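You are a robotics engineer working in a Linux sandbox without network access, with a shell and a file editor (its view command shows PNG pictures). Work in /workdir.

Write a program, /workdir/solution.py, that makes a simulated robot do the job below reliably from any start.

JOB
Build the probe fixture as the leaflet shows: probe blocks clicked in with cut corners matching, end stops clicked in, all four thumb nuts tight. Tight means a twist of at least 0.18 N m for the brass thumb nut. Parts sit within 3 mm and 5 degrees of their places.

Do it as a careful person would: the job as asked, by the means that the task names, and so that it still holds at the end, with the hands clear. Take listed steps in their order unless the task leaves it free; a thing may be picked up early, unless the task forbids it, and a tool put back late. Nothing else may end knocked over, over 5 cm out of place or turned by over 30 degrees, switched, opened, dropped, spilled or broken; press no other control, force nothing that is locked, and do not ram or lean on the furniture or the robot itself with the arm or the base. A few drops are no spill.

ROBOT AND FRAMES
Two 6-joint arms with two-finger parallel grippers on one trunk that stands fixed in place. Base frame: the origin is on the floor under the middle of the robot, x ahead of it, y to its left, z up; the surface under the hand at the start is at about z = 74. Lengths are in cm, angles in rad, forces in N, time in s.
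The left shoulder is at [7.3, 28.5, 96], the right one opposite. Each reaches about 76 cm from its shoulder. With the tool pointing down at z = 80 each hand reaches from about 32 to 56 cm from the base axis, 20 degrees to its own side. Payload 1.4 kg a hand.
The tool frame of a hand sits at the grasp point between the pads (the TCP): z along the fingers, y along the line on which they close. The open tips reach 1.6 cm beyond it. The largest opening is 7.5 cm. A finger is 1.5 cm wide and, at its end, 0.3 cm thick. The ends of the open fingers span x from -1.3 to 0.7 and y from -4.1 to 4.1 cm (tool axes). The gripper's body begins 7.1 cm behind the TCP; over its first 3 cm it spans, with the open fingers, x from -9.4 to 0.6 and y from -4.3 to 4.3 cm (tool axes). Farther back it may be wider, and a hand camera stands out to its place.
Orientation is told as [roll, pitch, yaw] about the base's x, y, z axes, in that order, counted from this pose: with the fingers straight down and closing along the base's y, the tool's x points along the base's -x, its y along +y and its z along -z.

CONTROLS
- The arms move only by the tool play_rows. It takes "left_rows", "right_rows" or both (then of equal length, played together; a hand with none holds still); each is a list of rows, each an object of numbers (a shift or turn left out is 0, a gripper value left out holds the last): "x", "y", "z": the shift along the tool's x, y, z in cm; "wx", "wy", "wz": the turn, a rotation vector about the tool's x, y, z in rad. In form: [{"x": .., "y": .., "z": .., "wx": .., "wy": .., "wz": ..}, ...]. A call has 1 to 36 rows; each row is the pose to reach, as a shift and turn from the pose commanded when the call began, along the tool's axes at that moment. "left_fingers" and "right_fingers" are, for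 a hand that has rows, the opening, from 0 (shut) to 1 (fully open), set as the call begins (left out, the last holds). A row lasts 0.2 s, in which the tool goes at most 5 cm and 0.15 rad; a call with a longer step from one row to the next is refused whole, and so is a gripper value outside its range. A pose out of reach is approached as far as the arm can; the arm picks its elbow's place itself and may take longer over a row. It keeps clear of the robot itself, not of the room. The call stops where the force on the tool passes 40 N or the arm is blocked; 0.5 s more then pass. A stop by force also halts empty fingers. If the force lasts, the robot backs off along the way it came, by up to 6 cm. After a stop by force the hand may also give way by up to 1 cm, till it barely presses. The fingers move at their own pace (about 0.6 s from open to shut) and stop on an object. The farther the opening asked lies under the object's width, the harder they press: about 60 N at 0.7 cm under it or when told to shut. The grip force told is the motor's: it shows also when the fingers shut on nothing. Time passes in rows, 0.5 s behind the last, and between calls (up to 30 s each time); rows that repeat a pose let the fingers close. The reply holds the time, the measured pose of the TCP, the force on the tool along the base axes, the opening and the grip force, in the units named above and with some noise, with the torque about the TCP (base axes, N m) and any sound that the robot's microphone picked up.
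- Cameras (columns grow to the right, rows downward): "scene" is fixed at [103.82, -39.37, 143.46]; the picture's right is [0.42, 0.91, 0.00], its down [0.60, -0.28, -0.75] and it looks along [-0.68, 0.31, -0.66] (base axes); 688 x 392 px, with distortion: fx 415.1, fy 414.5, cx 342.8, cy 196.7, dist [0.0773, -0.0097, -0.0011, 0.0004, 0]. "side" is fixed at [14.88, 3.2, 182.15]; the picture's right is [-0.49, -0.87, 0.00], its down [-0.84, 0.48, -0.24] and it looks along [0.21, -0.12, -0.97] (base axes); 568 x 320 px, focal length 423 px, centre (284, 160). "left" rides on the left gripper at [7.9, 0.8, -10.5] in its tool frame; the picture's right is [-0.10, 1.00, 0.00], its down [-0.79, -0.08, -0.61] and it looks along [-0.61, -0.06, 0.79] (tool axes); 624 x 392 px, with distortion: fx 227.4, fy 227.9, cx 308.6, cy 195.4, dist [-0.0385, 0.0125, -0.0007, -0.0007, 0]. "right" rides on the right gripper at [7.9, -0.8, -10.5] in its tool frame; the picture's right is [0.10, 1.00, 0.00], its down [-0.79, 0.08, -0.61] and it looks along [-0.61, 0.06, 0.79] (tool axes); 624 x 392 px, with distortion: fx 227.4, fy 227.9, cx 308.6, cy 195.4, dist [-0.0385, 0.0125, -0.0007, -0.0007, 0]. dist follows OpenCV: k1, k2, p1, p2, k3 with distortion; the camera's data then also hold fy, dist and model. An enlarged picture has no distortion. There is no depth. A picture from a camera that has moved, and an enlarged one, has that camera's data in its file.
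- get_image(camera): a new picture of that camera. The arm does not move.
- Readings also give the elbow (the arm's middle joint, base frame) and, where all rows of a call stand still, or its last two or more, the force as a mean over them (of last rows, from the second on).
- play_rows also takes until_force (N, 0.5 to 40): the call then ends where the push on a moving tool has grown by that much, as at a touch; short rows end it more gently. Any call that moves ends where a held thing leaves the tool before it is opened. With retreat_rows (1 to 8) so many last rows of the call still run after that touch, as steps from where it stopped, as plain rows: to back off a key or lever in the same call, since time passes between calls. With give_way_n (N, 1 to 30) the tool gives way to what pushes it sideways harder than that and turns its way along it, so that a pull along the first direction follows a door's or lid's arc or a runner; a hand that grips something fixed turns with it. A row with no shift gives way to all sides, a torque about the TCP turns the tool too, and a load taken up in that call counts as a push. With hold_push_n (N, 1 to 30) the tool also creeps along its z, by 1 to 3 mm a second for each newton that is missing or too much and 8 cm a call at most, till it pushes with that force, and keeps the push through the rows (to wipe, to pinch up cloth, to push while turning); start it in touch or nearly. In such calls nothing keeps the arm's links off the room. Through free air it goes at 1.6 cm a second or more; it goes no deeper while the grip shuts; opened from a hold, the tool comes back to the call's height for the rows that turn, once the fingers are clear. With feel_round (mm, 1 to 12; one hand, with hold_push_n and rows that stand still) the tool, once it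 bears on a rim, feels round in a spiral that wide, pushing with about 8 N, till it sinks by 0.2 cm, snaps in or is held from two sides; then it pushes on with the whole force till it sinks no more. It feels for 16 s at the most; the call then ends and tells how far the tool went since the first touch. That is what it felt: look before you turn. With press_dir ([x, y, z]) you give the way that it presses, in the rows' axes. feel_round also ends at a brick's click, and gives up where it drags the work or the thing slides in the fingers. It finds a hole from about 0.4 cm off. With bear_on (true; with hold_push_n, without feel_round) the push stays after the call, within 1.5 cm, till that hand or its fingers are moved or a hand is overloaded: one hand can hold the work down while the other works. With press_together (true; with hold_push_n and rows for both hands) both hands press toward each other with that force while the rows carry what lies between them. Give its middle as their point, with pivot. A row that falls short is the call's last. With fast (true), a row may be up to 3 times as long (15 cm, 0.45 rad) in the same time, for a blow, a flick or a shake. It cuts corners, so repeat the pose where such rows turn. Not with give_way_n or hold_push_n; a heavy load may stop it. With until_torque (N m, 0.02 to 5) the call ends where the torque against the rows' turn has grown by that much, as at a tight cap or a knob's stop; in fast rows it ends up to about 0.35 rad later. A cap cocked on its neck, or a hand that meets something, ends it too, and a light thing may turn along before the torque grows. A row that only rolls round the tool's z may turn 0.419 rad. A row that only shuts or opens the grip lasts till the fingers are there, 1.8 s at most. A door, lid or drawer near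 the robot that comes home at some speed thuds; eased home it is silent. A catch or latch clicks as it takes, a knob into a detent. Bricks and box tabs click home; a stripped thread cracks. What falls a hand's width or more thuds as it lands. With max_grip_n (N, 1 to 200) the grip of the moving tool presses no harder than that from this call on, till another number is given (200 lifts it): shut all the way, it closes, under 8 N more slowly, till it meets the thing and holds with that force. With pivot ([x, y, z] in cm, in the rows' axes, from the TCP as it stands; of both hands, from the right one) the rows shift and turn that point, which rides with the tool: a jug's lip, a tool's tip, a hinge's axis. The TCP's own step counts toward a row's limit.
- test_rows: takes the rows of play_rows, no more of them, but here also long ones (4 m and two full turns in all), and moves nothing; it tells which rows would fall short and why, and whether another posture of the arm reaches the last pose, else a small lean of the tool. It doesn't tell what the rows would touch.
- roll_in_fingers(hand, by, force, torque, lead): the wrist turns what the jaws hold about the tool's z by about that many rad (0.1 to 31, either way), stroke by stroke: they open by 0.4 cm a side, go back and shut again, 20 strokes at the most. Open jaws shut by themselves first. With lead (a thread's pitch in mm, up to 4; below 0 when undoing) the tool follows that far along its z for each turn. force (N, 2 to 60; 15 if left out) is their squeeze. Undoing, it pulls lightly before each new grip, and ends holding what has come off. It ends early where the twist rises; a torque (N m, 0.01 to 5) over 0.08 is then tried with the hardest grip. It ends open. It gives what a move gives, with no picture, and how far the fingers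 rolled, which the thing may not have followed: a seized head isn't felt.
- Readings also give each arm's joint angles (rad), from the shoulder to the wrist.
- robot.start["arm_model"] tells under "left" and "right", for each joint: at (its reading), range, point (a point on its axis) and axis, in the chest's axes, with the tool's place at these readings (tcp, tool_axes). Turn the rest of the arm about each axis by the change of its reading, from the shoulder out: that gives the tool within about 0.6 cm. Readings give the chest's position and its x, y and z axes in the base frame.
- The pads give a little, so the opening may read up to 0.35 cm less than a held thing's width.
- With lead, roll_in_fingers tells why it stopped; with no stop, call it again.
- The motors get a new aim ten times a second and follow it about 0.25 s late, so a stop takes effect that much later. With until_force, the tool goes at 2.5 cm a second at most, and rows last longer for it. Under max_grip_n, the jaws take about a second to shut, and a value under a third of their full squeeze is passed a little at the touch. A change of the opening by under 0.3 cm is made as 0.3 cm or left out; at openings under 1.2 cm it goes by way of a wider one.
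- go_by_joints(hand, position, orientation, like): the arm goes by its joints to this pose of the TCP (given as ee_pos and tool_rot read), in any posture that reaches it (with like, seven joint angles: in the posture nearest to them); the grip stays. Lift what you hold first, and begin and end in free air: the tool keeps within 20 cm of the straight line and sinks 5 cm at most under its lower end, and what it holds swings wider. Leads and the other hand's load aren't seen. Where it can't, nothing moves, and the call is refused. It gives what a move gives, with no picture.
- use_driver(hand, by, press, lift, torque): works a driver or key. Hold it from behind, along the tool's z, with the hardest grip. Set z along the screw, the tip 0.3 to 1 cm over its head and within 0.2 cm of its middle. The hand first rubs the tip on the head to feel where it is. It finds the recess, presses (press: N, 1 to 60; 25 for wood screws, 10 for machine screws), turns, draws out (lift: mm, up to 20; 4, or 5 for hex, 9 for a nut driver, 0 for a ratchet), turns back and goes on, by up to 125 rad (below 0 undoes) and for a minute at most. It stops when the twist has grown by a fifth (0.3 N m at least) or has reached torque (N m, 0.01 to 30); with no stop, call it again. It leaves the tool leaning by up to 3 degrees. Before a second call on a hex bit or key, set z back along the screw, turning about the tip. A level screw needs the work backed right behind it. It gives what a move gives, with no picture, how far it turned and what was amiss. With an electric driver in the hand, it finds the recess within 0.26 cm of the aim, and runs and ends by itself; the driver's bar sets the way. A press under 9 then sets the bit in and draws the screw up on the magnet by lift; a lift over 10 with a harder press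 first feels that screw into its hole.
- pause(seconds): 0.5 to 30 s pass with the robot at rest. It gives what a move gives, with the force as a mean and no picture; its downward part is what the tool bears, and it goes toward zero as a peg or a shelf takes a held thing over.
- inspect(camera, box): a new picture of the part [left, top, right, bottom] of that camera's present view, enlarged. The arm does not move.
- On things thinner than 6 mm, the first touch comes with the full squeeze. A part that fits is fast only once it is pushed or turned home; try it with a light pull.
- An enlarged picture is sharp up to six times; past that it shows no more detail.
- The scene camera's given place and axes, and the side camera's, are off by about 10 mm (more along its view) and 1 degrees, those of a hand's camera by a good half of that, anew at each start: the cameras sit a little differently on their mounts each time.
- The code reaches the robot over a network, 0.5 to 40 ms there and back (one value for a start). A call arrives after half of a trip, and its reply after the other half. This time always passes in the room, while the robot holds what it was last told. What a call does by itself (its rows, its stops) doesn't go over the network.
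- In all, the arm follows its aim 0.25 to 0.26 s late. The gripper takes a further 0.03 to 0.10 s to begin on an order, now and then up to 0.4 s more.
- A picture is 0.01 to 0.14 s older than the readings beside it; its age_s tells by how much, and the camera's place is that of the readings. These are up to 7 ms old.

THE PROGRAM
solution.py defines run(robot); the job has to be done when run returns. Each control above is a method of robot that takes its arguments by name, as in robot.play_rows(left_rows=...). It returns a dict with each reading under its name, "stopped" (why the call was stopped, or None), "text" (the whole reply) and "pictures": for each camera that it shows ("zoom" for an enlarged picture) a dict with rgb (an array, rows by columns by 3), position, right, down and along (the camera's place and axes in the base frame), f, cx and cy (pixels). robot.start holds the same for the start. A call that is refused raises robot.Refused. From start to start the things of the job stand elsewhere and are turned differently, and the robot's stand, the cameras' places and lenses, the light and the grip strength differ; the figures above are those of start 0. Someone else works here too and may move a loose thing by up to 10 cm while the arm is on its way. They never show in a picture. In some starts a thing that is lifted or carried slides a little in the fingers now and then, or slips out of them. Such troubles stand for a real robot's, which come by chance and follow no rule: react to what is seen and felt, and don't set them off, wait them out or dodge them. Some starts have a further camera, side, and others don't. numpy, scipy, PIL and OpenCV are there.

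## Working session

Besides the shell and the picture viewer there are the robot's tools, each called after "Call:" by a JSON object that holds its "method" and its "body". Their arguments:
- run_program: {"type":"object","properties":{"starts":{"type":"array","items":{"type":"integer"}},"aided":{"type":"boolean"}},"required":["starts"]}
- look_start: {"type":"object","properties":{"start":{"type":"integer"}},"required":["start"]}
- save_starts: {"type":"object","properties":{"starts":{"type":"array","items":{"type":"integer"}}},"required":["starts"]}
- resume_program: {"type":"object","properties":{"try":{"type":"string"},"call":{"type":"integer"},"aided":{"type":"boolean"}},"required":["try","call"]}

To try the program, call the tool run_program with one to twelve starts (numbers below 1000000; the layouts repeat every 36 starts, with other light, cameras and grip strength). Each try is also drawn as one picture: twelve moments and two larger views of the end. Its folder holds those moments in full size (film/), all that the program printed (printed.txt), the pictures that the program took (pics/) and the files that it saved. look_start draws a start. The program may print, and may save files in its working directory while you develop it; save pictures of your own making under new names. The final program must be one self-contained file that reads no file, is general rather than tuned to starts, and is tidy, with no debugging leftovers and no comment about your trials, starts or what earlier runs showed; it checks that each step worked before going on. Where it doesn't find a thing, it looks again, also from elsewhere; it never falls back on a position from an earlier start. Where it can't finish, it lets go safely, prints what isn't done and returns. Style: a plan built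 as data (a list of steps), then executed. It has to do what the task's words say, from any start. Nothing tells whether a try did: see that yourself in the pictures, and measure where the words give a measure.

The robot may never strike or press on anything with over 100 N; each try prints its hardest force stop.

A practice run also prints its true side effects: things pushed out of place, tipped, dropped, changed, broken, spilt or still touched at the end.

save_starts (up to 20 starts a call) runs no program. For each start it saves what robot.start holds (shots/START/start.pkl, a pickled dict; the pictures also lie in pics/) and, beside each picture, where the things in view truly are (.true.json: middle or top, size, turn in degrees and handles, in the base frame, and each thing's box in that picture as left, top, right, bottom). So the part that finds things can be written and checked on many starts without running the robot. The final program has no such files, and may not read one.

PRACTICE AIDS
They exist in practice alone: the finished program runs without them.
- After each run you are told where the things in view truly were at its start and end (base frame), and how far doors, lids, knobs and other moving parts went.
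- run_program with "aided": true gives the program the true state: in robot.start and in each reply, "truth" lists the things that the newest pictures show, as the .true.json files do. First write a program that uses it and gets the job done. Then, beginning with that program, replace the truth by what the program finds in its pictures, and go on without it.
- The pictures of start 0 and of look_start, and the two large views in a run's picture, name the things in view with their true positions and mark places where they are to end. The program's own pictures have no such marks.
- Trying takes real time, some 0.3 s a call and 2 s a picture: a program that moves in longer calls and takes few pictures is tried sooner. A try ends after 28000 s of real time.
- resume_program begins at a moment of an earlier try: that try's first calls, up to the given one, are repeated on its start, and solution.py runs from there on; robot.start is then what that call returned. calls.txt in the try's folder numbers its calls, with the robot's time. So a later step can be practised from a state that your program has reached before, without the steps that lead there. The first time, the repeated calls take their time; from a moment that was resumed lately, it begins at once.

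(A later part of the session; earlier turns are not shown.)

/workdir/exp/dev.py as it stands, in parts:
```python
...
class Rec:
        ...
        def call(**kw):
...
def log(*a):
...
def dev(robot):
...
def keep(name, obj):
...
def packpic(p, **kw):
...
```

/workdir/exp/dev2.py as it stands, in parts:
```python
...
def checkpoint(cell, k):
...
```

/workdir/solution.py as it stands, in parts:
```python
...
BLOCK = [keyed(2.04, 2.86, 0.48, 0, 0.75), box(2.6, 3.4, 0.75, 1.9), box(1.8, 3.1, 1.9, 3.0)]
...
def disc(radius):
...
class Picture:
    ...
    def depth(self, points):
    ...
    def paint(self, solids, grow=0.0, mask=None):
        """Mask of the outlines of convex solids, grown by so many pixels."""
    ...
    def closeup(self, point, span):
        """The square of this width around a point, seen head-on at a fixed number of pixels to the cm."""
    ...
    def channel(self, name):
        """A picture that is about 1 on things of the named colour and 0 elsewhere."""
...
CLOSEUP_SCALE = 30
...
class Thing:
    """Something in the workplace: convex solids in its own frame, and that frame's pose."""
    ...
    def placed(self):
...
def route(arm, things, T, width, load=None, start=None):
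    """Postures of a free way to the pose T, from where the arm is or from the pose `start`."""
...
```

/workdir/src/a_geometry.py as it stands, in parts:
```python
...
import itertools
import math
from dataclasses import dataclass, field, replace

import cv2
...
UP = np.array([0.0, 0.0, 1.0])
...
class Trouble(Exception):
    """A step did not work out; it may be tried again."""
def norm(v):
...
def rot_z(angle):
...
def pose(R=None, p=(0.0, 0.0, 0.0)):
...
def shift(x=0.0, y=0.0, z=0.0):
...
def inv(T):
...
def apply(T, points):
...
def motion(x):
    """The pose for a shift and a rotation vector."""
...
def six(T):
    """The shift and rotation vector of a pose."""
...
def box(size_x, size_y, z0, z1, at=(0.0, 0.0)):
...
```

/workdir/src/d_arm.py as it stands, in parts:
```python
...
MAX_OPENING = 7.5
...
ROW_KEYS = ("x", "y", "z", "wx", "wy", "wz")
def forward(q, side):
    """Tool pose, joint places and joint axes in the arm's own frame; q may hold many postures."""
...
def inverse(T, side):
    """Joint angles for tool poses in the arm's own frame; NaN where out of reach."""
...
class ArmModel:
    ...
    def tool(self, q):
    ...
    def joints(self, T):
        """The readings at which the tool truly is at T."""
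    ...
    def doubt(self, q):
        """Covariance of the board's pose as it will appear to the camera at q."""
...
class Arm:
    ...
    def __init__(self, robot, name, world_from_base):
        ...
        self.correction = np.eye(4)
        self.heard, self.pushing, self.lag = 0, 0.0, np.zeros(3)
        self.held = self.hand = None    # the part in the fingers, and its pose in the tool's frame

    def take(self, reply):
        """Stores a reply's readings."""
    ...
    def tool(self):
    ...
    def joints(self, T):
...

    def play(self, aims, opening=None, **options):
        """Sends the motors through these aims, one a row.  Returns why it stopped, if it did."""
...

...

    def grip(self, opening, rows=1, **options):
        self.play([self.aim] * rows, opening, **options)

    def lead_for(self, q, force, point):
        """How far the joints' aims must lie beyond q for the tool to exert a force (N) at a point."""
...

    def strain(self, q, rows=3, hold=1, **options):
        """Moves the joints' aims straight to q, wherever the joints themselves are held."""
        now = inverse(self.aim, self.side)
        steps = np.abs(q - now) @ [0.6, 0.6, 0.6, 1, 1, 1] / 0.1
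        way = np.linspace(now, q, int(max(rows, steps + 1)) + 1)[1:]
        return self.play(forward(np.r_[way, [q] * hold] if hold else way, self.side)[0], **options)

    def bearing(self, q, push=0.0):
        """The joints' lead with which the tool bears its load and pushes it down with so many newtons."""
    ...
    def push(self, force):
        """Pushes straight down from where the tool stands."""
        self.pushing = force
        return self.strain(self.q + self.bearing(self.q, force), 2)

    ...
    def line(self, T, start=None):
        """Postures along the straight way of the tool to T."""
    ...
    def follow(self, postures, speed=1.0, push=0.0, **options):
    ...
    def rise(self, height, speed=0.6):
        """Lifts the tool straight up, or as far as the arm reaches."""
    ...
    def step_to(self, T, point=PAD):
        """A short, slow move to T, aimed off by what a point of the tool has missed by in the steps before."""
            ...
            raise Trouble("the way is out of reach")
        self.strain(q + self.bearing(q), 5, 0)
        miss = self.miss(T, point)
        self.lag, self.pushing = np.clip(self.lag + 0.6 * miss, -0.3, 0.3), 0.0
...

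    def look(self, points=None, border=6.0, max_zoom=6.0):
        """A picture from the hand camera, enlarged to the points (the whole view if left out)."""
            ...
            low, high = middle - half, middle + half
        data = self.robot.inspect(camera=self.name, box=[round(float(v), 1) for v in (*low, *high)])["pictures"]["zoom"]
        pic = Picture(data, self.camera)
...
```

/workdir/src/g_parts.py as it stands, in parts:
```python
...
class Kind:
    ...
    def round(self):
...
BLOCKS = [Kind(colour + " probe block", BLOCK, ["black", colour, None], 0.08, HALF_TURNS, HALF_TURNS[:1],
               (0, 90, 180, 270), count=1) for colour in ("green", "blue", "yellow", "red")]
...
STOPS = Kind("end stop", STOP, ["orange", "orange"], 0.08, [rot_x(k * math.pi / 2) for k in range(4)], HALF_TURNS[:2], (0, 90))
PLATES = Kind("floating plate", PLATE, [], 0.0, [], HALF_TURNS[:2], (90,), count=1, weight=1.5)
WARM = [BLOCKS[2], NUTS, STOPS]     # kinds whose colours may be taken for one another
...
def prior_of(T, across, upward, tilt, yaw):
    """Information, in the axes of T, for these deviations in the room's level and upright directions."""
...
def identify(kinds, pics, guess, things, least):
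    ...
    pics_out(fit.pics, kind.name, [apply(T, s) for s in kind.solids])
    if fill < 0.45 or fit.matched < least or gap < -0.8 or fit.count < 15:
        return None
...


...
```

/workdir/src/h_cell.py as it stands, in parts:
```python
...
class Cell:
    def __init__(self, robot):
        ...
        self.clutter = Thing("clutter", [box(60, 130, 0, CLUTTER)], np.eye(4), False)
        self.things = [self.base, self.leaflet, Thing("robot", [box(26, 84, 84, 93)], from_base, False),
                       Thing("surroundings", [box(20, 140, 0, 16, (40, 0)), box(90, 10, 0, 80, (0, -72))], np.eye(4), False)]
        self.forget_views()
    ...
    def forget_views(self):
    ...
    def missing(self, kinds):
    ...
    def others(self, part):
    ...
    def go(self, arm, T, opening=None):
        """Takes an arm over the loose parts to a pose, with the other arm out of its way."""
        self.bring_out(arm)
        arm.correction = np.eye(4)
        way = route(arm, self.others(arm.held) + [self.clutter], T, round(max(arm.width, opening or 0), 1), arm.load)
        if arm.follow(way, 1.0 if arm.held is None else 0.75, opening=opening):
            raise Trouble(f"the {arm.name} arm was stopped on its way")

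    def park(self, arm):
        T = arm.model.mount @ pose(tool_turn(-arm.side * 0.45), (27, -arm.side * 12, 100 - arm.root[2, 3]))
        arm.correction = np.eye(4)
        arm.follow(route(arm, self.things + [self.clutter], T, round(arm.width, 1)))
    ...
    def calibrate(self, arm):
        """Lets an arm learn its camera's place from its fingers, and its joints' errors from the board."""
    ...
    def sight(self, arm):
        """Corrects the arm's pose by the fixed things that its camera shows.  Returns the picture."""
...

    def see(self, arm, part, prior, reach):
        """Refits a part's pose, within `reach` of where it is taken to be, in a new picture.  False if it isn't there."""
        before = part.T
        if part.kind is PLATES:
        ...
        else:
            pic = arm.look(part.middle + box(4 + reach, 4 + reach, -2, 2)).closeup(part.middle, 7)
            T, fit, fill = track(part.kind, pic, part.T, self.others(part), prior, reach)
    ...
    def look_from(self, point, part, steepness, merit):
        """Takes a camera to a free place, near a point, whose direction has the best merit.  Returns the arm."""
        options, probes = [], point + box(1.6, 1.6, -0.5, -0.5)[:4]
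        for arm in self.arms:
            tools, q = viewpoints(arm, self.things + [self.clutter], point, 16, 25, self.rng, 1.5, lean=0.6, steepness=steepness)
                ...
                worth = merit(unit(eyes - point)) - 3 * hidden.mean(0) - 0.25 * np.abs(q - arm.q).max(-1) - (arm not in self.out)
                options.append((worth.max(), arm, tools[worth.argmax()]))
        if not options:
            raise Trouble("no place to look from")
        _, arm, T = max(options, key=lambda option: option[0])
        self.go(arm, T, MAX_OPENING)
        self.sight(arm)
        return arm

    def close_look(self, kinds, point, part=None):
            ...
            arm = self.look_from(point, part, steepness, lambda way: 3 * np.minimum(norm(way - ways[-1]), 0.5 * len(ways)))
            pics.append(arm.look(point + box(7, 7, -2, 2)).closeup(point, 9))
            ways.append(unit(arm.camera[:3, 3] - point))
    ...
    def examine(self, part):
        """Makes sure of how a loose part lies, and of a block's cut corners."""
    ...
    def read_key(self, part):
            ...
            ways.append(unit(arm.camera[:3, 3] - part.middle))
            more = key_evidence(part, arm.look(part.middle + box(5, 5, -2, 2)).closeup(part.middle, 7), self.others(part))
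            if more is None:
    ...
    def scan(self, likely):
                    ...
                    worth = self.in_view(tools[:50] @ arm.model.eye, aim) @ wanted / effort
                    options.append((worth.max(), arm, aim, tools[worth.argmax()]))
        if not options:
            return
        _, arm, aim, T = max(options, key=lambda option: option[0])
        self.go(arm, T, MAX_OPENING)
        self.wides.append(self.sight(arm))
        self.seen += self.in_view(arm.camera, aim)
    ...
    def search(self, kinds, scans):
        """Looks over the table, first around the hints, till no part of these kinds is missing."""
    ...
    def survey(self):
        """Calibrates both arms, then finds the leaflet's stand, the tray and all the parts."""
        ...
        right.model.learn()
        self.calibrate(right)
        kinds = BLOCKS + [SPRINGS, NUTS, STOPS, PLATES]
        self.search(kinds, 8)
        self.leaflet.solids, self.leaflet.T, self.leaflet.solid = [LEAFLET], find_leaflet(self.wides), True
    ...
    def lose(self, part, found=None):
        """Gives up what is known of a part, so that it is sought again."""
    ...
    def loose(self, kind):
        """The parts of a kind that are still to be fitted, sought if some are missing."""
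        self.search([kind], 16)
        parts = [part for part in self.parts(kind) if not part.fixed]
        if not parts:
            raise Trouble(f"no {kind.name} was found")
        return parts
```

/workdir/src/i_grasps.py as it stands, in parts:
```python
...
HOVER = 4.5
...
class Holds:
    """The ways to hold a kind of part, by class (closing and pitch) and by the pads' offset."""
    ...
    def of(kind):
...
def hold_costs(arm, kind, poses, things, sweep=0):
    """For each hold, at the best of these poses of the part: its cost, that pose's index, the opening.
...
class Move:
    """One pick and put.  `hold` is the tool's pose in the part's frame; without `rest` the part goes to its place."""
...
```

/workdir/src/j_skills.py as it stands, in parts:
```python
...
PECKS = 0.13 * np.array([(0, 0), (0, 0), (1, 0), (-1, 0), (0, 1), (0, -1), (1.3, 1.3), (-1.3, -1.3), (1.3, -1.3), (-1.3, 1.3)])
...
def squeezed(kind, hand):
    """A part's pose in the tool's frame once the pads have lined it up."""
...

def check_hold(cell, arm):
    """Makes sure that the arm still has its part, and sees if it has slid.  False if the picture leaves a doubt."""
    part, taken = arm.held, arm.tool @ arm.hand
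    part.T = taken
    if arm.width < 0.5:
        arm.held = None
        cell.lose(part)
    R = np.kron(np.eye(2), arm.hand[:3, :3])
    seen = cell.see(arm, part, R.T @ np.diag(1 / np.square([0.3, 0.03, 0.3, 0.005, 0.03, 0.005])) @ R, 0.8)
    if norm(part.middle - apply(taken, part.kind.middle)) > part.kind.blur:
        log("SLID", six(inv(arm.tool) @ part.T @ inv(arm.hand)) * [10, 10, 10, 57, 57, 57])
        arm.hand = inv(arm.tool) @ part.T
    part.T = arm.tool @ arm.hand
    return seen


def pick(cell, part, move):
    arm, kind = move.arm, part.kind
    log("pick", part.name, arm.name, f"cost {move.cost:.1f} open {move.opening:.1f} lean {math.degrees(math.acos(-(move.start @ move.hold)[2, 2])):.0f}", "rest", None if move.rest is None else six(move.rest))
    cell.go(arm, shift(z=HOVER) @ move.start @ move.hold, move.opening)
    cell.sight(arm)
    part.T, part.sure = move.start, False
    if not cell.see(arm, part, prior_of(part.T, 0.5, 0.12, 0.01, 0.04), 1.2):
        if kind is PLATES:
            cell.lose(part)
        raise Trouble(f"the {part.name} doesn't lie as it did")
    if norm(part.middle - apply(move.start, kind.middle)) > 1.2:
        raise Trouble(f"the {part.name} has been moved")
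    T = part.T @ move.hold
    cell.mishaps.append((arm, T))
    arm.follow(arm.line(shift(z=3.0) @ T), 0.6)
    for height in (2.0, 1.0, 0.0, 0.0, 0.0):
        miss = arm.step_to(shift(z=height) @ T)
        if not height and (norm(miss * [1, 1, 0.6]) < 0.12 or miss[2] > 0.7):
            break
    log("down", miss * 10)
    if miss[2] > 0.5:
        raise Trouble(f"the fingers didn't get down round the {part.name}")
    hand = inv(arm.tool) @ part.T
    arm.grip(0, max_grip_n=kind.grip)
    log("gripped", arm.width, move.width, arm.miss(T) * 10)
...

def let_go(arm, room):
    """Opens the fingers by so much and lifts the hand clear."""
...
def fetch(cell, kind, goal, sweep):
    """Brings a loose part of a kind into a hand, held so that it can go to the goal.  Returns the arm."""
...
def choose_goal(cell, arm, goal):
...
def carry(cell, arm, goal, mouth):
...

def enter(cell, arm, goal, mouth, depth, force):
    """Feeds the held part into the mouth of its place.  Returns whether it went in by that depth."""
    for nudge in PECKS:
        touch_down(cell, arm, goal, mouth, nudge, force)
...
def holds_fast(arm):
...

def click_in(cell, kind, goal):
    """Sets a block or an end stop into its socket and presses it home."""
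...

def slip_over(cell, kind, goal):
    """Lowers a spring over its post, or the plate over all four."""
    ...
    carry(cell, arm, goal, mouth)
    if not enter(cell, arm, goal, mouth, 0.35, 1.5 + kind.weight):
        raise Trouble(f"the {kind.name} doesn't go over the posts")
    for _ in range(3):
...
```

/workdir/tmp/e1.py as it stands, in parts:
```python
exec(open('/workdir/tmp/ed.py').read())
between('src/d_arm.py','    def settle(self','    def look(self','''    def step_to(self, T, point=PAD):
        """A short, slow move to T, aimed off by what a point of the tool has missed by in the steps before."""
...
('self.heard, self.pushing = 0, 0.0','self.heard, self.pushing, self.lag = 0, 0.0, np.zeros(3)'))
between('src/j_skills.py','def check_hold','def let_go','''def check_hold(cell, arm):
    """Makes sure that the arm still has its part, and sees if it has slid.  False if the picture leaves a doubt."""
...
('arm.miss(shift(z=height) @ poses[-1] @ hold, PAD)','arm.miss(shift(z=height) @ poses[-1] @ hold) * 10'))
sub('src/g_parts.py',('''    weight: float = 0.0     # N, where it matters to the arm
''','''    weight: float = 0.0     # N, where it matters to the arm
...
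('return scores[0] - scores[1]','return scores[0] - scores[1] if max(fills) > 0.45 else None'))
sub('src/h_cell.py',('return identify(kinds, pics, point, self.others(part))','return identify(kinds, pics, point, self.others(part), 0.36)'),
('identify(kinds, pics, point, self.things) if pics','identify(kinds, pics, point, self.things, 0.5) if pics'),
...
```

```bash
cd /workdir && cat > tmp/e2.py <<'E'
exec(open('/workdir/tmp/ed.py').read())
between('src/d_arm.py','    def play(self','    def grip(self','''    def call(self, control, **arguments):
        """Uses one of the robot's controls, and listens for a catch that snaps shut or pops open."""
        reply = getattr(self.robot, control)(**arguments)
        for sound in re.findall("snap|pop", reply["text"]):
            log("heard", sound)
            self.latched = sound == "snap"
        return reply

    def play(self, aims, opening=None, **options):
        """Sends the motors through these aims, a row or more each.  Returns why it stopped, if it did."""
        way = []
        for before, T in zip([self.aim, *aims], aims):
            step = six(inv(before) @ T)
            n = int(max(norm(step[:3]) / 4.8, norm(step[3:]) / 0.145)) + 1
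            way += [before @ motion(step * (k + 1) / n) for k in range(n)]
        if opening is not None:
            options[self.name + "_fingers"] = float(np.clip(opening / MAX_OPENING, 0, 1))
        for first in range(0, len(way), 36):
            part = way[first:first + 36]
            rows = [dict(zip(ROW_KEYS, six(inv(self.aim) @ T).round(5).tolist())) for T in part]
            self.take(self.call("play_rows", **{self.name + "_rows": rows}, **options))
            self.aim = part[-1]
            stopped = self.reply["stopped"] or ("out of reach" if "out of reach" in self.reply["text"] else None)
            if stopped:
                log("stopped", stopped, re.findall("as the arm can.*", self.reply["text"]))
                self.relax()
                return stopped
        return None

    def relax(self):
        """Makes the pose that the arm has its aim, so that it presses on nothing."""
        self.aim, self.pushing, name = self.read, 0.0, self.name
        self.take(self.call("go_by_joints", hand=name, position=self.reply[name + "_ee_pos"],
                            orientation=self.reply[name + "_tool_rot"], like=self.reply[name + "_joint angles"]))

''')
sub('src/d_arm.py',('self.heard, self.pushing, self.lag = 0, 0.0, np.zeros(3)','self.latched, self.pushing, self.lag = False, 0.0, np.zeros(3)'),
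('''self.held = self.hand = None    # the part in the fingers, and its pose in the tool's frame''','''self.held = self.hand = self.grip_view = None   # the part in the fingers, its pose in the tool's frame, its picture'''),
('''    def strain(self, q, rows=3, hold=1, **options):
        """Moves the joints' aims straight to q, wherever the joints themselves are held."""
        now = inverse(self.aim, self.side)
        steps = np.abs(q - now) @ [0.6, 0.6, 0.6, 1, 1, 1] / 0.1
        way = np.linspace(now, q, int(max(rows, steps + 1)) + 1)[1:]
        return self.play(forward(np.r_[way, [q] * hold] if hold else way, self.side)[0], **options)
''','''    def strain(self, q, rows, hold):
        """Moves the joints' aims straight to q, wherever the joints themselves are held."""
        now = inverse(self.aim, self.side)
        now = np.where(np.isfinite(now), now, self.q)
        way = np.linspace(now, q, int(max(rows, np.abs(q - now).sum() / 0.05 + 1)) + 1)[1:]
        return self.play(forward([*way, *[q] * hold], self.side)[0])
'''),
('self.bearing(self.q, force), 2)','self.bearing(self.q, force), 2, 1)'),
('''        self.strain(q + self.bearing(q), 5, 0)
''','''        if self.strain(q + self.bearing(q), 5, 0):
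            raise Trouble(f"the {self.name} arm was stopped on its way")
'''),
('self.robot.inspect(camera=self.name,','self.call("inspect", camera=self.name,'))
sub('src/a_geometry.py',('import math\n','import math\nimport re\n'))
sub('src/h_cell.py',('''        self.things = [self.base, self.leaflet, Thing("robot", [box(26, 84, 84, 93)], from_base, False),
''','''        self.trunk = Thing("trunk", [box(34, 89, 70, 86.5)], from_base, False)
        self.things = [self.base, self.leaflet, self.trunk,
'''),
('''        arm.correction = np.eye(4)
        way = route(arm, self.others(arm.held) + [self.clutter], T, round(max(arm.width, opening or 0), 1), arm.load)
        if arm.follow(way, 1.0 if arm.held is None else 0.75, opening=opening):
            raise Trouble(f"the {arm.name} arm was stopped on its way")
''','''        arm.correction = np.eye(4)
        way = route(arm, self.others(arm.held) + [self.clutter], T, round(max(arm.width, opening or 0), 1), arm.load)
        if arm.follow(way, 1.0 if arm.held is None else 0.75, opening=opening):
            raise Trouble(f"the {arm.name} arm was stopped on its way")
        if not norm((inv(arm.read) @ arm.aim)[:3, 3]) < 1.5:
            log("RESYNC", six(inv(arm.read) @ arm.aim))
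            arm.relax()
'''),
('''        self.calibrate(right)
''','''        self.calibrate(right)
        self.trunk.T = right.model.mount @ inv(right.root)
'''),
('''    def see(self, arm, part, prior, reach):
        """Refits a part's pose, within `reach` of where it is taken to be, in a new picture.  False if it isn't there."""
''','''    def see(self, arm, part, prior, reach, pic=None):
        """Refits a part's pose, within `reach` of where it is taken to be, in a picture.  False if it isn't there."""
'''),
('pic = arm.look(part.middle + box(4 + reach, 4 + reach, -2, 2)).closeup(part.middle, 7)','pic = pic or arm.look_at(part.middle)'),
('arm.look(part.middle + box(5, 5, -2, 2)).closeup(part.middle, 7)','arm.look_at(part.middle)'),
('arm.look(point + box(7, 7, -2, 2)).closeup(point, 9)','arm.look_at(point, 9)'),
('''        options, probes = [], point + box(1.6, 1.6, -0.5, -0.5)[:4]
        for arm in self.arms:''','''        options, probes = [], point + box(1.6, 1.6, -0.5, -0.5)[:4]
        for arm in self.arms:'''),
('''                options.append((worth.max(), arm, tools[worth.argmax()]))
        if not options:
            raise Trouble("no place to look from")
        _, arm, T = max(options, key=lambda option: option[0])
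        self.go(arm, T, MAX_OPENING)
        self.sight(arm)
        return arm
''','''                options += [(worth[k], arm, tools[k]) for k in np.argsort(-worth)[:3]]
        arm = self.go_to_best(options)[1]
        self.sight(arm)
        return arm
'''),
('''    def park(self, arm):''','''    def go_to_best(self, options):
        """Takes an open hand to the best pose that it can get to.  The options hold a worth, an arm and a pose."""
        for option in sorted(options, key=lambda option: -option[0]):
            try:
                self.go(option[1], option[2], MAX_OPENING)
                return option
            except Trouble:
                continue
        raise Trouble("there is no place to look from")

    def park(self, arm):'''),
('options.append((worth.max(), arm, aim, tools[worth.argmax()]))','options.append((worth.max(), arm, tools[worth.argmax()], aim))'),
('''        _, arm, aim, T = max(options, key=lambda option: option[0])
        self.go(arm, T, MAX_OPENING)
''','''        _, arm, _, aim = self.go_to_best(options)
'''),
('''        """The parts of a kind that are still to be fitted, sought if some are missing."""
        self.search([kind], 16)
        parts = [part for part in self.parts(kind) if not part.fixed]
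        if not parts:
            raise Trouble(f"no {kind.name} was found")
        return parts
''','''        """The parts of a kind that are still to be fitted, sought if none is known that promises to be taken."""
        if all(part.fixed or part.failures > 2 for part in self.parts(kind)):
            self.search([kind], 16)
        parts = [part for part in self.parts(kind) if not part.fixed]
        if not parts:
            raise Trouble(f"no {kind.name} was found")
        return parts
'''))
open('src/d_arm.py','a').write('''
    def look_at(self, point, span=7):
        """A close-up of the square of this width around a point."""
        return self.look(point + box(span - 2, span - 2, -2, 2)).closeup(point, span)
''')
sub('src/g_parts.py',('or gap < -0.8 or','or gap < (-0.55 if level else -0.8) or'))
open('src/g_parts.py','a').write('''

def displacement(before, after, solids):
    """How far (cm) the solids' edges have shifted from one close-up to another that is cut out alike."""
    def edges(pic):
        grey = np.log(pic.channel("rgb") + 20)
        return np.sqrt(norm(np.concatenate([cv2.Sobel(grey, -1, *order) for order in ((1, 0), (0, 1))], -1)))

    n = int(0.7 * CLOSEUP_SCALE)
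    mask = before.paint(solids, 3) & (1 - cv2.dilate(before.hidden, disc(3)))
    match = cv2.matchTemplate(edges(after), edges(before)[n:-n, n:-n], cv2.TM_CCOEFF_NORMED, mask=mask[n:-n, n:-n])
    _, likeness, _, place = cv2.minMaxLoc(np.nan_to_num(match))
    log("displacement", np.subtract(place, n), round(likeness, 2))
    return norm(np.subtract(place, n)) / CLOSEUP_SCALE if likeness > 0.4 else np.inf
''')
between('src/j_skills.py','def check_hold','def let_go','''def check_hold(cell, arm):
    """Makes sure that the arm still has its part, and sees if it has slid.  False if the picture leaves a doubt."""
    part, kind = arm.held, arm.held.kind
    part.T = arm.tool @ arm.hand
    if arm.width < 0.5:
        arm.held = None
        cell.lose(part)
    middle, pic = part.middle, None
    if kind is not PLATES:
        pic = arm.look_at(middle)
        if arm.grip_view and displacement(arm.grip_view, pic, [apply(arm.grip_view.T @ inv(pic.T), solid) for solid in part.placed()]) < 0.08:
            return True
    R = np.kron(np.eye(2), arm.hand[:3, :3])
    seen = cell.see(arm, part, R.T @ np.diag(1 / np.square([0.3, 0.03, 0.3, 0.005, 0.03, 0.005])) @ R, 0.8, pic)
    if norm(part.middle - middle) >= kind.blur:
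        log("SLID", six(inv(arm.tool) @ part.T @ inv(arm.hand)) * [10, 10, 10, 57, 57, 57])
        arm.hand, pic = inv(arm.tool) @ part.T, pic and arm.look_at(part.middle)
    part.T, arm.grip_view = arm.tool @ arm.hand, pic
    return seen


def grasp(cell, part, move):
    """Closes the fingers on a part."""
    arm, kind = move.arm, part.kind
    log("pick", part.name, arm.name, f"cost {move.cost:.1f} open {move.opening:.1f} lean {math.degrees(math.acos(-(move.start @ move.hold)[2, 2])):.0f}", "rest", None if move.rest is None else six(move.rest))
    cell.mishaps.append((arm, move.start @ move.hold))
    cell.go(arm, shift(z=HOVER) @ move.start @ move.hold, move.opening)
    cell.sight(arm)
    part.T, part.sure = move.start, False
    if not cell.see(arm, part, prior_of(part.T, 0.5, 0.12, 0.01, 0.04), 1.2):
        if kind is PLATES:
            cell.lose(part)
        raise Trouble(f"the {part.name} doesn't lie as it did")
    if norm(part.middle - apply(move.start, kind.middle)) > 1.2:
        raise Trouble(f"the {part.name} has been moved")
    T = part.T @ move.hold
    arm.follow(arm.line(shift(z=3.0) @ T), 0.6)
    for height in (2.0, 1.0, 0.0, 0.0, 0.0):
        miss = arm.step_to(shift(z=height) @ T)
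        if not height and (norm(miss * [1, 1, 0.6]) < 0.12 or miss[2] > 0.7):
            break
    log("down", miss * 10)
    if norm(miss) > 0.5:
        raise Trouble(f"the fingers didn't get down round the {part.name}")
    hand = inv(arm.tool) @ part.T
    arm.grip(0, max_grip_n=kind.grip)
    log("gripped", arm.width, move.width, arm.miss(T) * 10)
    if not -0.3 < arm.width - move.width < 0.25:
        arm.grip(move.opening)
        raise Trouble(f"the fingers didn't close on the {part.name} properly")
    hand[:3, 3] = (hand[:3, 3] + (inv(arm.tool) @ part.T)[:3, 3]) / 2
    arm.held, arm.hand, arm.grip_view = part, squeezed(kind, hand), None
    cell.forget_views()
    cell.hints = [part.middle]


def pick(cell, part, move):
    grasp(cell, part, move)
    move.arm.rise(HOVER, 0.4)
    if not check_hold(cell, move.arm):
        raise Trouble(f"the {part.name} doesn't sit in the fingers as it should")
    cell.mishaps.pop()


''')
sub('src/j_skills.py',('''def let_go(arm, room):''','''def let_go(arm, room):'''))
between('src/j_skills.py','def click_in','def slip_over','''def press(arm):
    """Pushes the held part down harder and harder till it clicks.  Returns whether it sits fast."""
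    for force in (7, 12, 17, 21, 25, 29, 32, 35):
        if arm.latched or arm.push(force):
            break
        log("press", force, arm.tool[:3, 3], arm.force)
    for force in (min(arm.pushing, 6), 1.5, 0.5):
        arm.push(force)
    arm.latched = arm.latched or holds_fast(arm)


def click_in(cell, kind, goal):
    """Sets a block or an end stop into its socket and presses it home."""
    arm = fetch(cell, kind, goal, 0)
    part, mouth = arm.held, 0.6
    goal, room = choose_goal(cell, arm, goal)
    carry(cell, arm, goal, mouth)
    arm.latched = False
    if not enter(cell, arm, goal, mouth, 0.2, 3.5, PECKS[:6] if kind in BLOCKS else PECKS):
        if kind in BLOCKS and part.failures % 2:
            arm.hand, arm.grip_view = arm.hand @ pose(rot_z(math.pi)), None
        raise Trouble(f"the {kind.name} doesn't go into its socket")
    for tries_left in (2, 1, 0):
        press(arm)
        if not arm.latched:
            arm.follow(arm.line(goal @ inv(arm.hand)), 0.25)
        let_go(arm, room)
        if arm.latched:
            break
        if not tries_left:
            raise Trouble(f"the {kind.name} didn't click in")
        part.T = shift(z=0.15) @ goal
        move = plan_press(cell.arms, part, cell.others(part))
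        arm, room = move.arm, move.opening - move.width
        arm.latched = False
        grasp(cell, part, move)
    confirm(cell, arm, part, goal, 0.3, 0.35)
    part.T, part.marks = goal, [(BLOCK[1], kind.colour, {})] * (kind in BLOCKS)


''')
sub('src/j_skills.py',('def enter(cell, arm, goal, mouth, depth, force):','def enter(cell, arm, goal, mouth, depth, force, nudges):'),
('''by that depth."""
    for nudge in PECKS:''','''by that depth."""
    for nudge in nudges:'''),('1.5 + kind.weight):\n        raise','1.5 + kind.weight, PECKS):\n        raise'),
('Pushes the held part down harder and harder till it clicks.  Returns whether it sits fast.','Pushes the held part down harder and harder till it clicks; if no click is heard, feels whether it sits fast.'))
sub('src/g_parts.py',('count=1, weight=1.5)','count=1, weight=1.5, blur=0.0)'))
open('src/i_grasps.py','a').write('''

def plan_press(arms, part, things):
    """The grasp of a part that stands in its place in which an arm gives way the least under a push."""
    holds, copies, moves = Holds.of(part.kind), part.kind.copies(part.T), []
    for arm in arms:
        costs, which, openings = hold_costs(arm, part.kind, copies, things)
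        give = np.abs(arm.lead_for(arm.joints(copies[which] @ holds.tools), 30 * UP, part.middle)).max(-1)
        costs = np.nan_to_num(costs + holds.costs + 60 * give, nan=np.inf, posinf=np.inf)
        index = np.unravel_index(costs.argmin(), costs.shape)
        moves.append(Move(costs[index], arm, copies[which[index]], holds.tools[index], holds.widths[index[0]], openings[index]))
    move = min(moves, key=lambda move: move.cost)
    if not np.isfinite(move.cost):
        raise Trouble(f"the {part.name} can't be reached for pressing")
    return move
''')
E
python3 tmp/e2.py && cat > exp/k1.py <<'E'

def run(robot):
    robot = dev(robot)
    try:
        cell=Cell(robot);cell.survey();checkpoint(cell,0);out=[];rng=np.random.default_rng(1)
        for kind in (BLOCKS[0],BLOCKS[2]):
          for part in cell.parts(kind):
            for k in range(7):
              try:
                if not part.sure:
                    part.keyed=True;cell.examine(part)
                az=rng.uniform(0,2*math.pi);el=rng.uniform(.3,.6);want=np.array([math.cos(az)*math.sqrt(1-el*el),math.sin(az)*math.sqrt(1-el*el),el])
                arm=cell.look_from(part.middle,part,(.28,.75),lambda way:-6*norm(way-want))
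                pic=arm.look_at(part.middle)
                out.append((kind.name,part.T,packpic(pic,hidden=pic.hidden)))
              except Trouble as e:log('TROUBLE',e);break
        keep('out',out)
    except Exception: print(traceback.format_exc()[-1200:])
E
./build.sh exp/dev.py exp/dev2.py exp/k1.py; python3 -c "compile(open('solution.py').read(),'s','exec')"
```

```text
(no output)
```

Call:
{"method": "run_program", "body": {"starts": [2,5,21,14,19,24,12]}}

```text
start 2: the program ran to its end; ended at 324 s after 202 calls; force stops 0; side effects: none; picture: runs/031_start2/film.png
truly, at the start (base frame, cm): white floating plate middle [44.3, 39.1, 75.3], turned 81.0 degrees; steel spring middle [25.9, -22.8, 75.3], turned -1.0 degrees; steel spring middle [58.6, -9.4, 75.3], turned -166.0 degrees; steel spring middle [59.7, -17.6, 75.3], turned -156.0 degrees; steel spring middle [36.7, -34.0, 75.3], turned -71.0 degrees; red probe block middle [51.0, -22.2, 76.3], turned -90.0 degrees; yellow probe block middle [33.4, 6.0, 75.5], turned -61.0 degrees; blue probe block middle [51.0, -16.7, 76.3], turned -90.0 degrees; green probe block middle [43.9, -33.8, 75.3], turned -2.0 degrees; brass thumb nut middle [26.2, -3.2, 75.0], turned -38.0 degrees; orange end stop middle [45.2, -11.2, 75.8], turned -90.0 degrees; brass thumb nut middle [34.8, -16.7, 75.7], turned -90.0 degrees; orange end stop middle [45.2, -16.7, 75.8], turned -90.0 degrees; brass thumb nut middle [41.2, -23.8, 75.7], turned 84.0 degrees; orange end stop middle [45.2, -22.2, 75.8], turned -90.0 degrees; brass thumb nut middle [26.9, -29.8, 75.0], turned 101.0 degrees
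truly, at the end (base frame, cm): white floating plate middle [44.3, 39.1, 75.3], turned 81.0 degrees; steel spring middle [25.9, -22.8, 75.3], turned -1.0 degrees; steel spring middle [58.6, -9.4, 75.3], turned -166.0 degrees; steel spring middle [59.7, -17.6, 75.3], turned -156.0 degrees; steel spring middle [36.7, -34.0, 75.3], turned -71.0 degrees; red probe block middle [51.0, -22.2, 76.3], turned -90.0 degrees; yellow probe block middle [33.4, 6.0, 75.5], turned -61.0 degrees; blue probe block middle [51.0, -16.7, 76.3], turned -90.0 degrees; green probe block middle [43.9, -33.8, 75.3], turned -2.0 degrees; brass thumb nut middle [26.2, -3.2, 75.0], turned -38.0 degrees; orange end stop middle [45.2, -11.2, 75.8], turned -90.0 degrees; brass thumb nut middle [34.8, -16.7, 75.7], turned -90.0 degrees; orange end stop middle [45.2, -16.7, 75.8], turned -90.0 degrees; brass thumb nut middle [41.2, -23.8, 75.7], turned 84.0 degrees; orange end stop middle [45.2, -22.2, 75.8], turned -90.0 degrees; brass thumb nut middle [26.9, -29.8, 75.0], turned 101.0 degrees

start 5: the program ran to its end; ended at 241 s after 147 calls; force stops 0; side effects: none; picture: runs/031_start5/film.png
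truly, at the start (base frame, cm): white floating plate middle [43.8, 22.9, 75.3], turned -62.0 degrees; steel spring middle [40.3, -38.9, 76.0], turned 39.0 degrees; steel spring middle [65.6, -31.1, 75.3], turned 73.0 degrees; steel spring middle [39.8, -54.1, 75.3], turned -175.0 degrees; steel spring middle [28.5, -27.6, 75.3], turned 177.0 degrees; red probe block middle [51.0, -37.3, 76.3], turned -90.0 degrees; yellow probe block middle [26.6, -5.1, 75.5], turned -130.0 degrees; blue probe block middle [51.0, -31.8, 76.3], turned -90.0 degrees; green probe block middle [68.2, -39.9, 75.5], turned -179.0 degrees; brass thumb nut middle [33.0, -12.3, 75.0], turned 72.0 degrees; orange end stop middle [45.2, -26.3, 75.8], turned -90.0 degrees; brass thumb nut middle [34.8, -31.8, 75.7], turned -90.0 degrees; orange end stop middle [45.2, -31.8, 75.8], turned -90.0 degrees; brass thumb nut middle [34.8, -37.3, 75.7], turned -90.0 degrees; orange end stop middle [44.8, -39.6, 75.3], turned 128.0 degrees; brass thumb nut middle [40.6, -48.7, 75.0], turned 152.0 degrees
truly, at the end (base frame, cm): white floating plate middle [43.8, 22.9, 75.3], turned -62.0 degrees; steel spring middle [40.3, -38.9, 76.0], turned 39.0 degrees; steel spring middle [65.6, -31.1, 75.3], turned 73.0 degrees; steel spring middle [39.8, -54.1, 75.3], turned -175.0 degrees; steel spring middle [28.5, -27.6, 75.3], turned 177.0 degrees; red probe block middle [51.0, -37.3, 76.3], turned -90.0 degrees; yellow probe block middle [26.6, -5.1, 75.5], turned -130.0 degrees; blue probe block middle [51.0, -31.8, 76.3], turned -90.0 degrees; green probe block middle [68.2, -39.9, 75.5], turned -179.0 degrees; brass thumb nut middle [33.0, -12.3, 75.0], turned 72.0 degrees; orange end stop middle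 [45.2, -26.3, 75.8], turned -90.0 degrees; brass thumb nut middle [34.8, -31.8, 75.7], turned -90.0 degrees; orange end stop middle [45.2, -31.8, 75.8], turned -90.0 degrees; brass thumb nut middle [34.8, -37.3, 75.7], turned -90.0 degrees; orange end stop middle [44.8, -39.6, 75.3], turned 128.0 degrees; brass thumb nut middle [40.6, -48.7, 75.0], turned 152.0 degrees

start 21: the program ran to its end; ended at 238 s after 145 calls; force stops 0; side effects: none; picture: runs/031_start21/film.png
truly, at the start (base frame, cm): white floating plate middle [37.6, 28.2, 75.3], turned 6.0 degrees; steel spring middle [62.2, -31.2, 75.3], turned -172.0 degrees; steel spring middle [55.8, -30.3, 75.3], turned -112.0 degrees; steel spring middle [26.2, -8.8, 75.3], turned -50.0 degrees; steel spring middle [27.8, -47.1, 75.3], turned -31.0 degrees; red probe block middle [46.0, -32.3, 76.3], turned -90.0 degrees; yellow probe block middle [23.2, -0.1, 75.5], turned -102.0 degrees; blue probe block middle [46.0, -26.8, 76.3], turned -90.0 degrees; green probe block middle [33.3, -47.3, 75.5], turned -35.0 degrees; brass thumb nut middle [27.1, -14.7, 75.0], turned -72.0 degrees; orange end stop middle [40.2, -21.3, 75.8], turned -90.0 degrees; brass thumb nut middle [32.5, -25.9, 75.7], turned 122.0 degrees; orange end stop middle [40.2, -26.8, 75.8], turned -90.0 degrees; brass thumb nut middle [29.8, -32.3, 75.7], turned -90.0 degrees; orange end stop middle [40.2, -32.3, 75.8], turned -90.0 degrees; brass thumb nut middle [41.3, -50.0, 75.0], turned 70.0 degrees
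truly, at the end (base frame, cm): white floating plate middle [37.6, 28.2, 75.3], turned 6.0 degrees; steel spring middle [62.2, -31.2, 75.3], turned -172.0 degrees; steel spring middle [55.8, -30.3, 75.3], turned -112.0 degrees; steel spring middle [26.2, -8.8, 75.3], turned -50.0 degrees; steel spring middle [27.8, -47.1, 75.3], turned -31.0 degrees; red probe block middle [46.0, -32.3, 76.3], turned -90.0 degrees; yellow probe block middle [23.2, -0.1, 75.5], turned -102.0 degrees; blue probe block middle [46.0, -26.8, 76.3], turned -90.0 degrees; green probe block middle [33.3, -47.3, 75.5], turned -35.0 degrees; brass thumb nut middle [27.1, -14.7, 75.0], turned -72.0 degrees; orange end stop middle [40.2, -21.3, 75.8], turned -90.0 degrees; brass thumb nut middle [32.5, -25.9, 75.7], turned 122.0 degrees; orange end stop middle [40.2, -26.8, 75.8], turned -90.0 degrees; brass thumb nut middle [29.8, -32.3, 75.7], turned -90.0 degrees; orange end stop middle [40.2, -32.3, 75.8], turned -90.0 degrees; brass thumb nut middle [41.3, -50.0, 75.0], turned 70.0 degrees

start 14: the program ran to its end; ended at 241 s after 140 calls; force stops 0; side effects: none; picture: runs/031_start14/film.png
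truly, at the start (base frame, cm): white floating plate middle [52.0, 37.9, 75.3], turned 179.0 degrees; steel spring middle [33.7, -15.3, 76.0], turned 10.0 degrees; steel spring middle [56.5, 0.8, 75.3], turned -51.0 degrees; steel spring middle [58.1, -22.4, 75.3], turned -176.0 degrees; steel spring middle [25.7, -5.4, 75.3], turned 83.0 degrees; red probe block middle [51.0, -27.3, 76.3], turned -90.0 degrees; yellow probe block middle [42.9, -11.3, 75.8], turned 25.0 degrees; blue probe block middle [51.0, -21.8, 76.3], turned -90.0 degrees; green probe block middle [38.1, -41.3, 75.5], turned 124.0 degrees; brass thumb nut middle [32.1, 2.2, 75.0], turned -25.0 degrees; orange end stop middle [45.2, -16.3, 75.8], turned -90.0 degrees; brass thumb nut middle [34.8, -21.8, 75.7], turned -90.0 degrees; orange end stop middle [45.2, -21.8, 75.8], turned -90.0 degrees; brass thumb nut middle [34.8, -27.3, 75.7], turned -90.0 degrees; orange end stop middle [45.2, -27.3, 75.8], turned -90.0 degrees; brass thumb nut middle [27.2, -33.2, 75.0], turned 163.0 degrees
truly, at the end (base frame, cm): white floating plate middle [52.0, 37.9, 75.3], turned 179.0 degrees; steel spring middle [33.7, -15.3, 76.0], turned 10.0 degrees; steel spring middle [56.5, 0.8, 75.3], turned -51.0 degrees; steel spring middle [58.1, -22.4, 75.3], turned -176.0 degrees; steel spring middle [25.7, -5.4, 75.3], turned 83.0 degrees; red probe block middle [51.0, -27.3, 76.3], turned -90.0 degrees; yellow probe block middle [42.9, -11.3, 75.8], turned 25.0 degrees; blue probe block middle [51.0, -21.8, 76.3], turned -90.0 degrees; green probe block middle [38.1, -41.3, 75.5], turned 124.0 degrees; brass thumb nut middle [32.1, 2.2, 75.0], turned -25.0 degrees; orange end stop middle [45.2,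 -16.3, 75.8], turned -90.0 degrees; brass thumb nut middle [34.8, -21.8, 75.7], turned -90.0 degrees; orange end stop middle [45.2, -21.8, 75.8], turned -90.0 degrees; brass thumb nut middle [34.8, -27.3, 75.7], turned -90.0 degrees; orange end stop middle [45.2, -27.3, 75.8], turned -90.0 degrees; brass thumb nut middle [27.2, -33.2, 75.0], turned 163.0 degrees

start 19: the program ran to its end; ended at 222 s after 147 calls; force stops 0; side effects: none; picture: runs/031_start19/film.png
truly, at the start (base frame, cm): white floating plate middle [54.4, 38.2, 75.3], turned 95.0 degrees; steel spring middle [34.7, -10.6, 75.3], turned -108.0 degrees; steel spring middle [38.5, 6.1, 75.3], turned -14.0 degrees; steel spring middle [50.9, -10.8, 74.7], turned 3.0 degrees; steel spring middle [59.8, -43.2, 75.3], turned 69.0 degrees; red probe block middle [56.0, -27.3, 76.3], turned -90.0 degrees; yellow probe block middle [33.9, -1.1, 75.5], turned 77.0 degrees; blue probe block middle [56.0, -21.8, 76.3], turned -90.0 degrees; green probe block middle [42.3, -47.3, 75.5], turned 129.0 degrees; brass thumb nut middle [32.9, 6.8, 75.0], turned 143.0 degrees; orange end stop middle [50.2, -16.3, 75.8], turned -90.0 degrees; brass thumb nut middle [39.8, -21.7, 75.7], turned -90.0 degrees; orange end stop middle [50.2, -21.8, 75.8], turned -90.0 degrees; brass thumb nut middle [44.6, -24.4, 75.7], turned -9.0 degrees; orange end stop middle [50.2, -27.3, 75.8], turned -90.0 degrees; brass thumb nut middle [32.6, -34.5, 75.0], turned 128.0 degrees
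truly, at the end (base frame, cm): white floating plate middle [54.4, 38.2, 75.3], turned 95.0 degrees; steel spring middle [34.7, -10.6, 75.3], turned -108.0 degrees; steel spring middle [38.5, 6.1, 75.3], turned -14.0 degrees; steel spring middle [50.9, -10.8, 74.7], turned 3.0 degrees; steel spring middle [59.8, -43.2, 75.3], turned 69.0 degrees; red probe block middle [56.0, -27.3, 76.3], turned -90.0 degrees; yellow probe block middle [33.9, -1.1, 75.5], turned 77.0 degrees; blue probe block middle [56.0, -21.8, 76.3], turned -90.0 degrees; green probe block middle [42.3, -47.3, 75.5], turned 129.0 degrees; brass thumb nut middle [32.9, 6.8, 75.0], turned 143.0 degrees; orange end stop middle [50.2, -16.3, 75.8], turned -90.0 degrees; brass thumb nut middle [39.8, -21.7, 75.7], turned -90.0 degrees; orange end stop middle [50.2, -21.8, 75.8], turned -90.0 degrees; brass thumb nut middle [44.6, -24.4, 75.7], turned -9.0 degrees; orange end stop middle [50.2, -27.3, 75.8], turned -90.0 degrees; brass thumb nut middle [32.6, -34.5, 75.0], turned 128.0 degrees

start 24: the program ran to its end; ended at 224 s after 128 calls; force stops 0; side effects: none; picture: runs/031_start24/film.png
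truly, at the start (base frame, cm): white floating plate middle [41.6, 37.1, 75.3], turned 38.0 degrees; steel spring middle [53.1, -39.5, 75.3], turned -175.0 degrees; steel spring middle [46.5, -34.9, 75.3], turned 41.0 degrees; steel spring middle [60.8, -25.4, 74.7], turned -90.0 degrees; steel spring middle [30.0, -9.9, 75.3], turned -155.0 degrees; red probe block middle [56.0, -22.3, 76.3], turned -90.0 degrees; yellow probe block middle [37.1, -4.3, 75.5], turned 33.0 degrees; blue probe block middle [56.0, -16.8, 76.3], turned -90.0 degrees; green probe block middle [56.0, -27.8, 76.3], turned -90.0 degrees; brass thumb nut middle [53.1, -6.7, 75.0], turned 93.0 degrees; orange end stop middle [50.2, -11.3, 75.8], turned -90.0 degrees; brass thumb nut middle [39.8, -16.8, 75.7], turned -90.0 degrees; orange end stop middle [50.2, -16.8, 75.8], turned -90.0 degrees; brass thumb nut middle [39.8, -22.3, 75.7], turned -90.0 degrees; orange end stop middle [50.2, -22.3, 75.8], turned -90.0 degrees; brass thumb nut middle [38.1, -36.3, 75.0], turned 180.0 degrees
truly, at the end (base frame, cm): white floating plate middle [41.6, 37.1, 75.3], turned 38.0 degrees; steel spring middle [53.1, -39.5, 75.3], turned -175.0 degrees; steel spring middle [46.5, -34.9, 75.3], turned 41.0 degrees; steel spring middle [60.8, -25.4, 74.7], turned -90.0 degrees; steel spring middle [30.0, -9.9, 75.3], turned -155.0 degrees; red probe block middle [56.0, -22.3, 76.3], turned -90.0 degrees; yellow probe block middle [37.1, -4.3, 75.5], turned 33.0 degrees; blue probe block middle [56.0, -16.8, 76.3], turned -90.0 degrees; green probe block middle [56.0, -27.8, 76.3], turned -90.0 degrees; brass thumb nut middle [53.1, -6.7, 75.0], turned 93.0 degrees; orange end stop middle [50.2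, -11.3, 75.8], turned -90.0 degrees; brass thumb nut middle [39.8, -16.8, 75.7], turned -90.0 degrees; orange end stop middle [50.2, -16.8, 75.8], turned -90.0 degrees; brass thumb nut middle [39.8, -22.3, 75.7], turned -90.0 degrees; orange end stop middle [50.2, -22.3, 75.8], turned -90.0 degrees; brass thumb nut middle [38.1, -36.3, 75.0], turned 180.0 degrees

start 12: the program ran to its end; ended at 222 s after 138 calls; force stops 0; side effects: none; picture: runs/031_start12/film.png
truly, at the start (base frame, cm): white floating plate middle [47.0, 27.4, 75.3], turned -154.0 degrees; steel spring middle [71.3, -29.7, 75.3], turned 36.0 degrees; steel spring middle [37.3, -25.1, 75.3], turned 128.0 degrees; steel spring middle [38.2, -32.5, 75.3], turned 110.0 degrees; steel spring middle [68.9, -34.4, 75.3], turned 14.0 degrees; red probe block middle [61.0, -32.3, 76.3], turned -90.0 degrees; yellow probe block middle [40.6, -4.7, 75.5], turned -137.0 degrees; blue probe block middle [61.0, -26.8, 76.3], turned -90.0 degrees; green probe block middle [70.7, -41.1, 75.5], turned -175.0 degrees; brass thumb nut middle [56.1, -16.9, 75.0], turned 131.0 degrees; orange end stop middle [55.2, -21.3, 75.8], turned -90.0 degrees; brass thumb nut middle [44.8, -26.8, 75.7], turned -90.0 degrees; orange end stop middle [55.2, -26.8, 75.8], turned -90.0 degrees; brass thumb nut middle [44.8, -32.3, 75.7], turned -90.0 degrees; orange end stop middle [55.2, -32.3, 75.8], turned -90.0 degrees; brass thumb nut middle [54.6, -44.9, 75.0], turned 108.0 degrees
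truly, at the end (base frame, cm): white floating plate middle [47.0, 27.4, 75.3], turned -154.0 degrees; steel spring middle [71.3, -29.7, 75.3], turned 36.0 degrees; steel spring middle [37.3, -25.1, 75.3], turned 128.0 degrees; steel spring middle [38.2, -32.5, 75.3], turned 110.0 degrees; steel spring middle [68.9, -34.4, 75.3], turned 14.0 degrees; red probe block middle [61.0, -32.3, 76.3], turned -90.0 degrees; yellow probe block middle [40.6, -4.7, 75.5], turned -137.0 degrees; blue probe block middle [61.0, -26.8, 76.3], turned -90.0 degrees; green probe block middle [70.7, -41.1, 75.5], turned -175.0 degrees; brass thumb nut middle [56.1, -16.9, 75.0], turned 131.0 degrees; orange end stop middle [55.2, -21.3, 75.8], turned -90.0 degrees; brass thumb nut middle [44.8, -26.8, 75.7], turned -90.0 degrees; orange end stop middle [55.2, -26.8, 75.8], turned -90.0 degrees; brass thumb nut middle [44.8, -32.3, 75.7], turned -90.0 degrees; orange end stop middle [55.2, -32.3, 75.8], turned -90.0 degrees; brass thumb nut middle [54.6, -44.9, 75.0], turned 108.0 degrees
```

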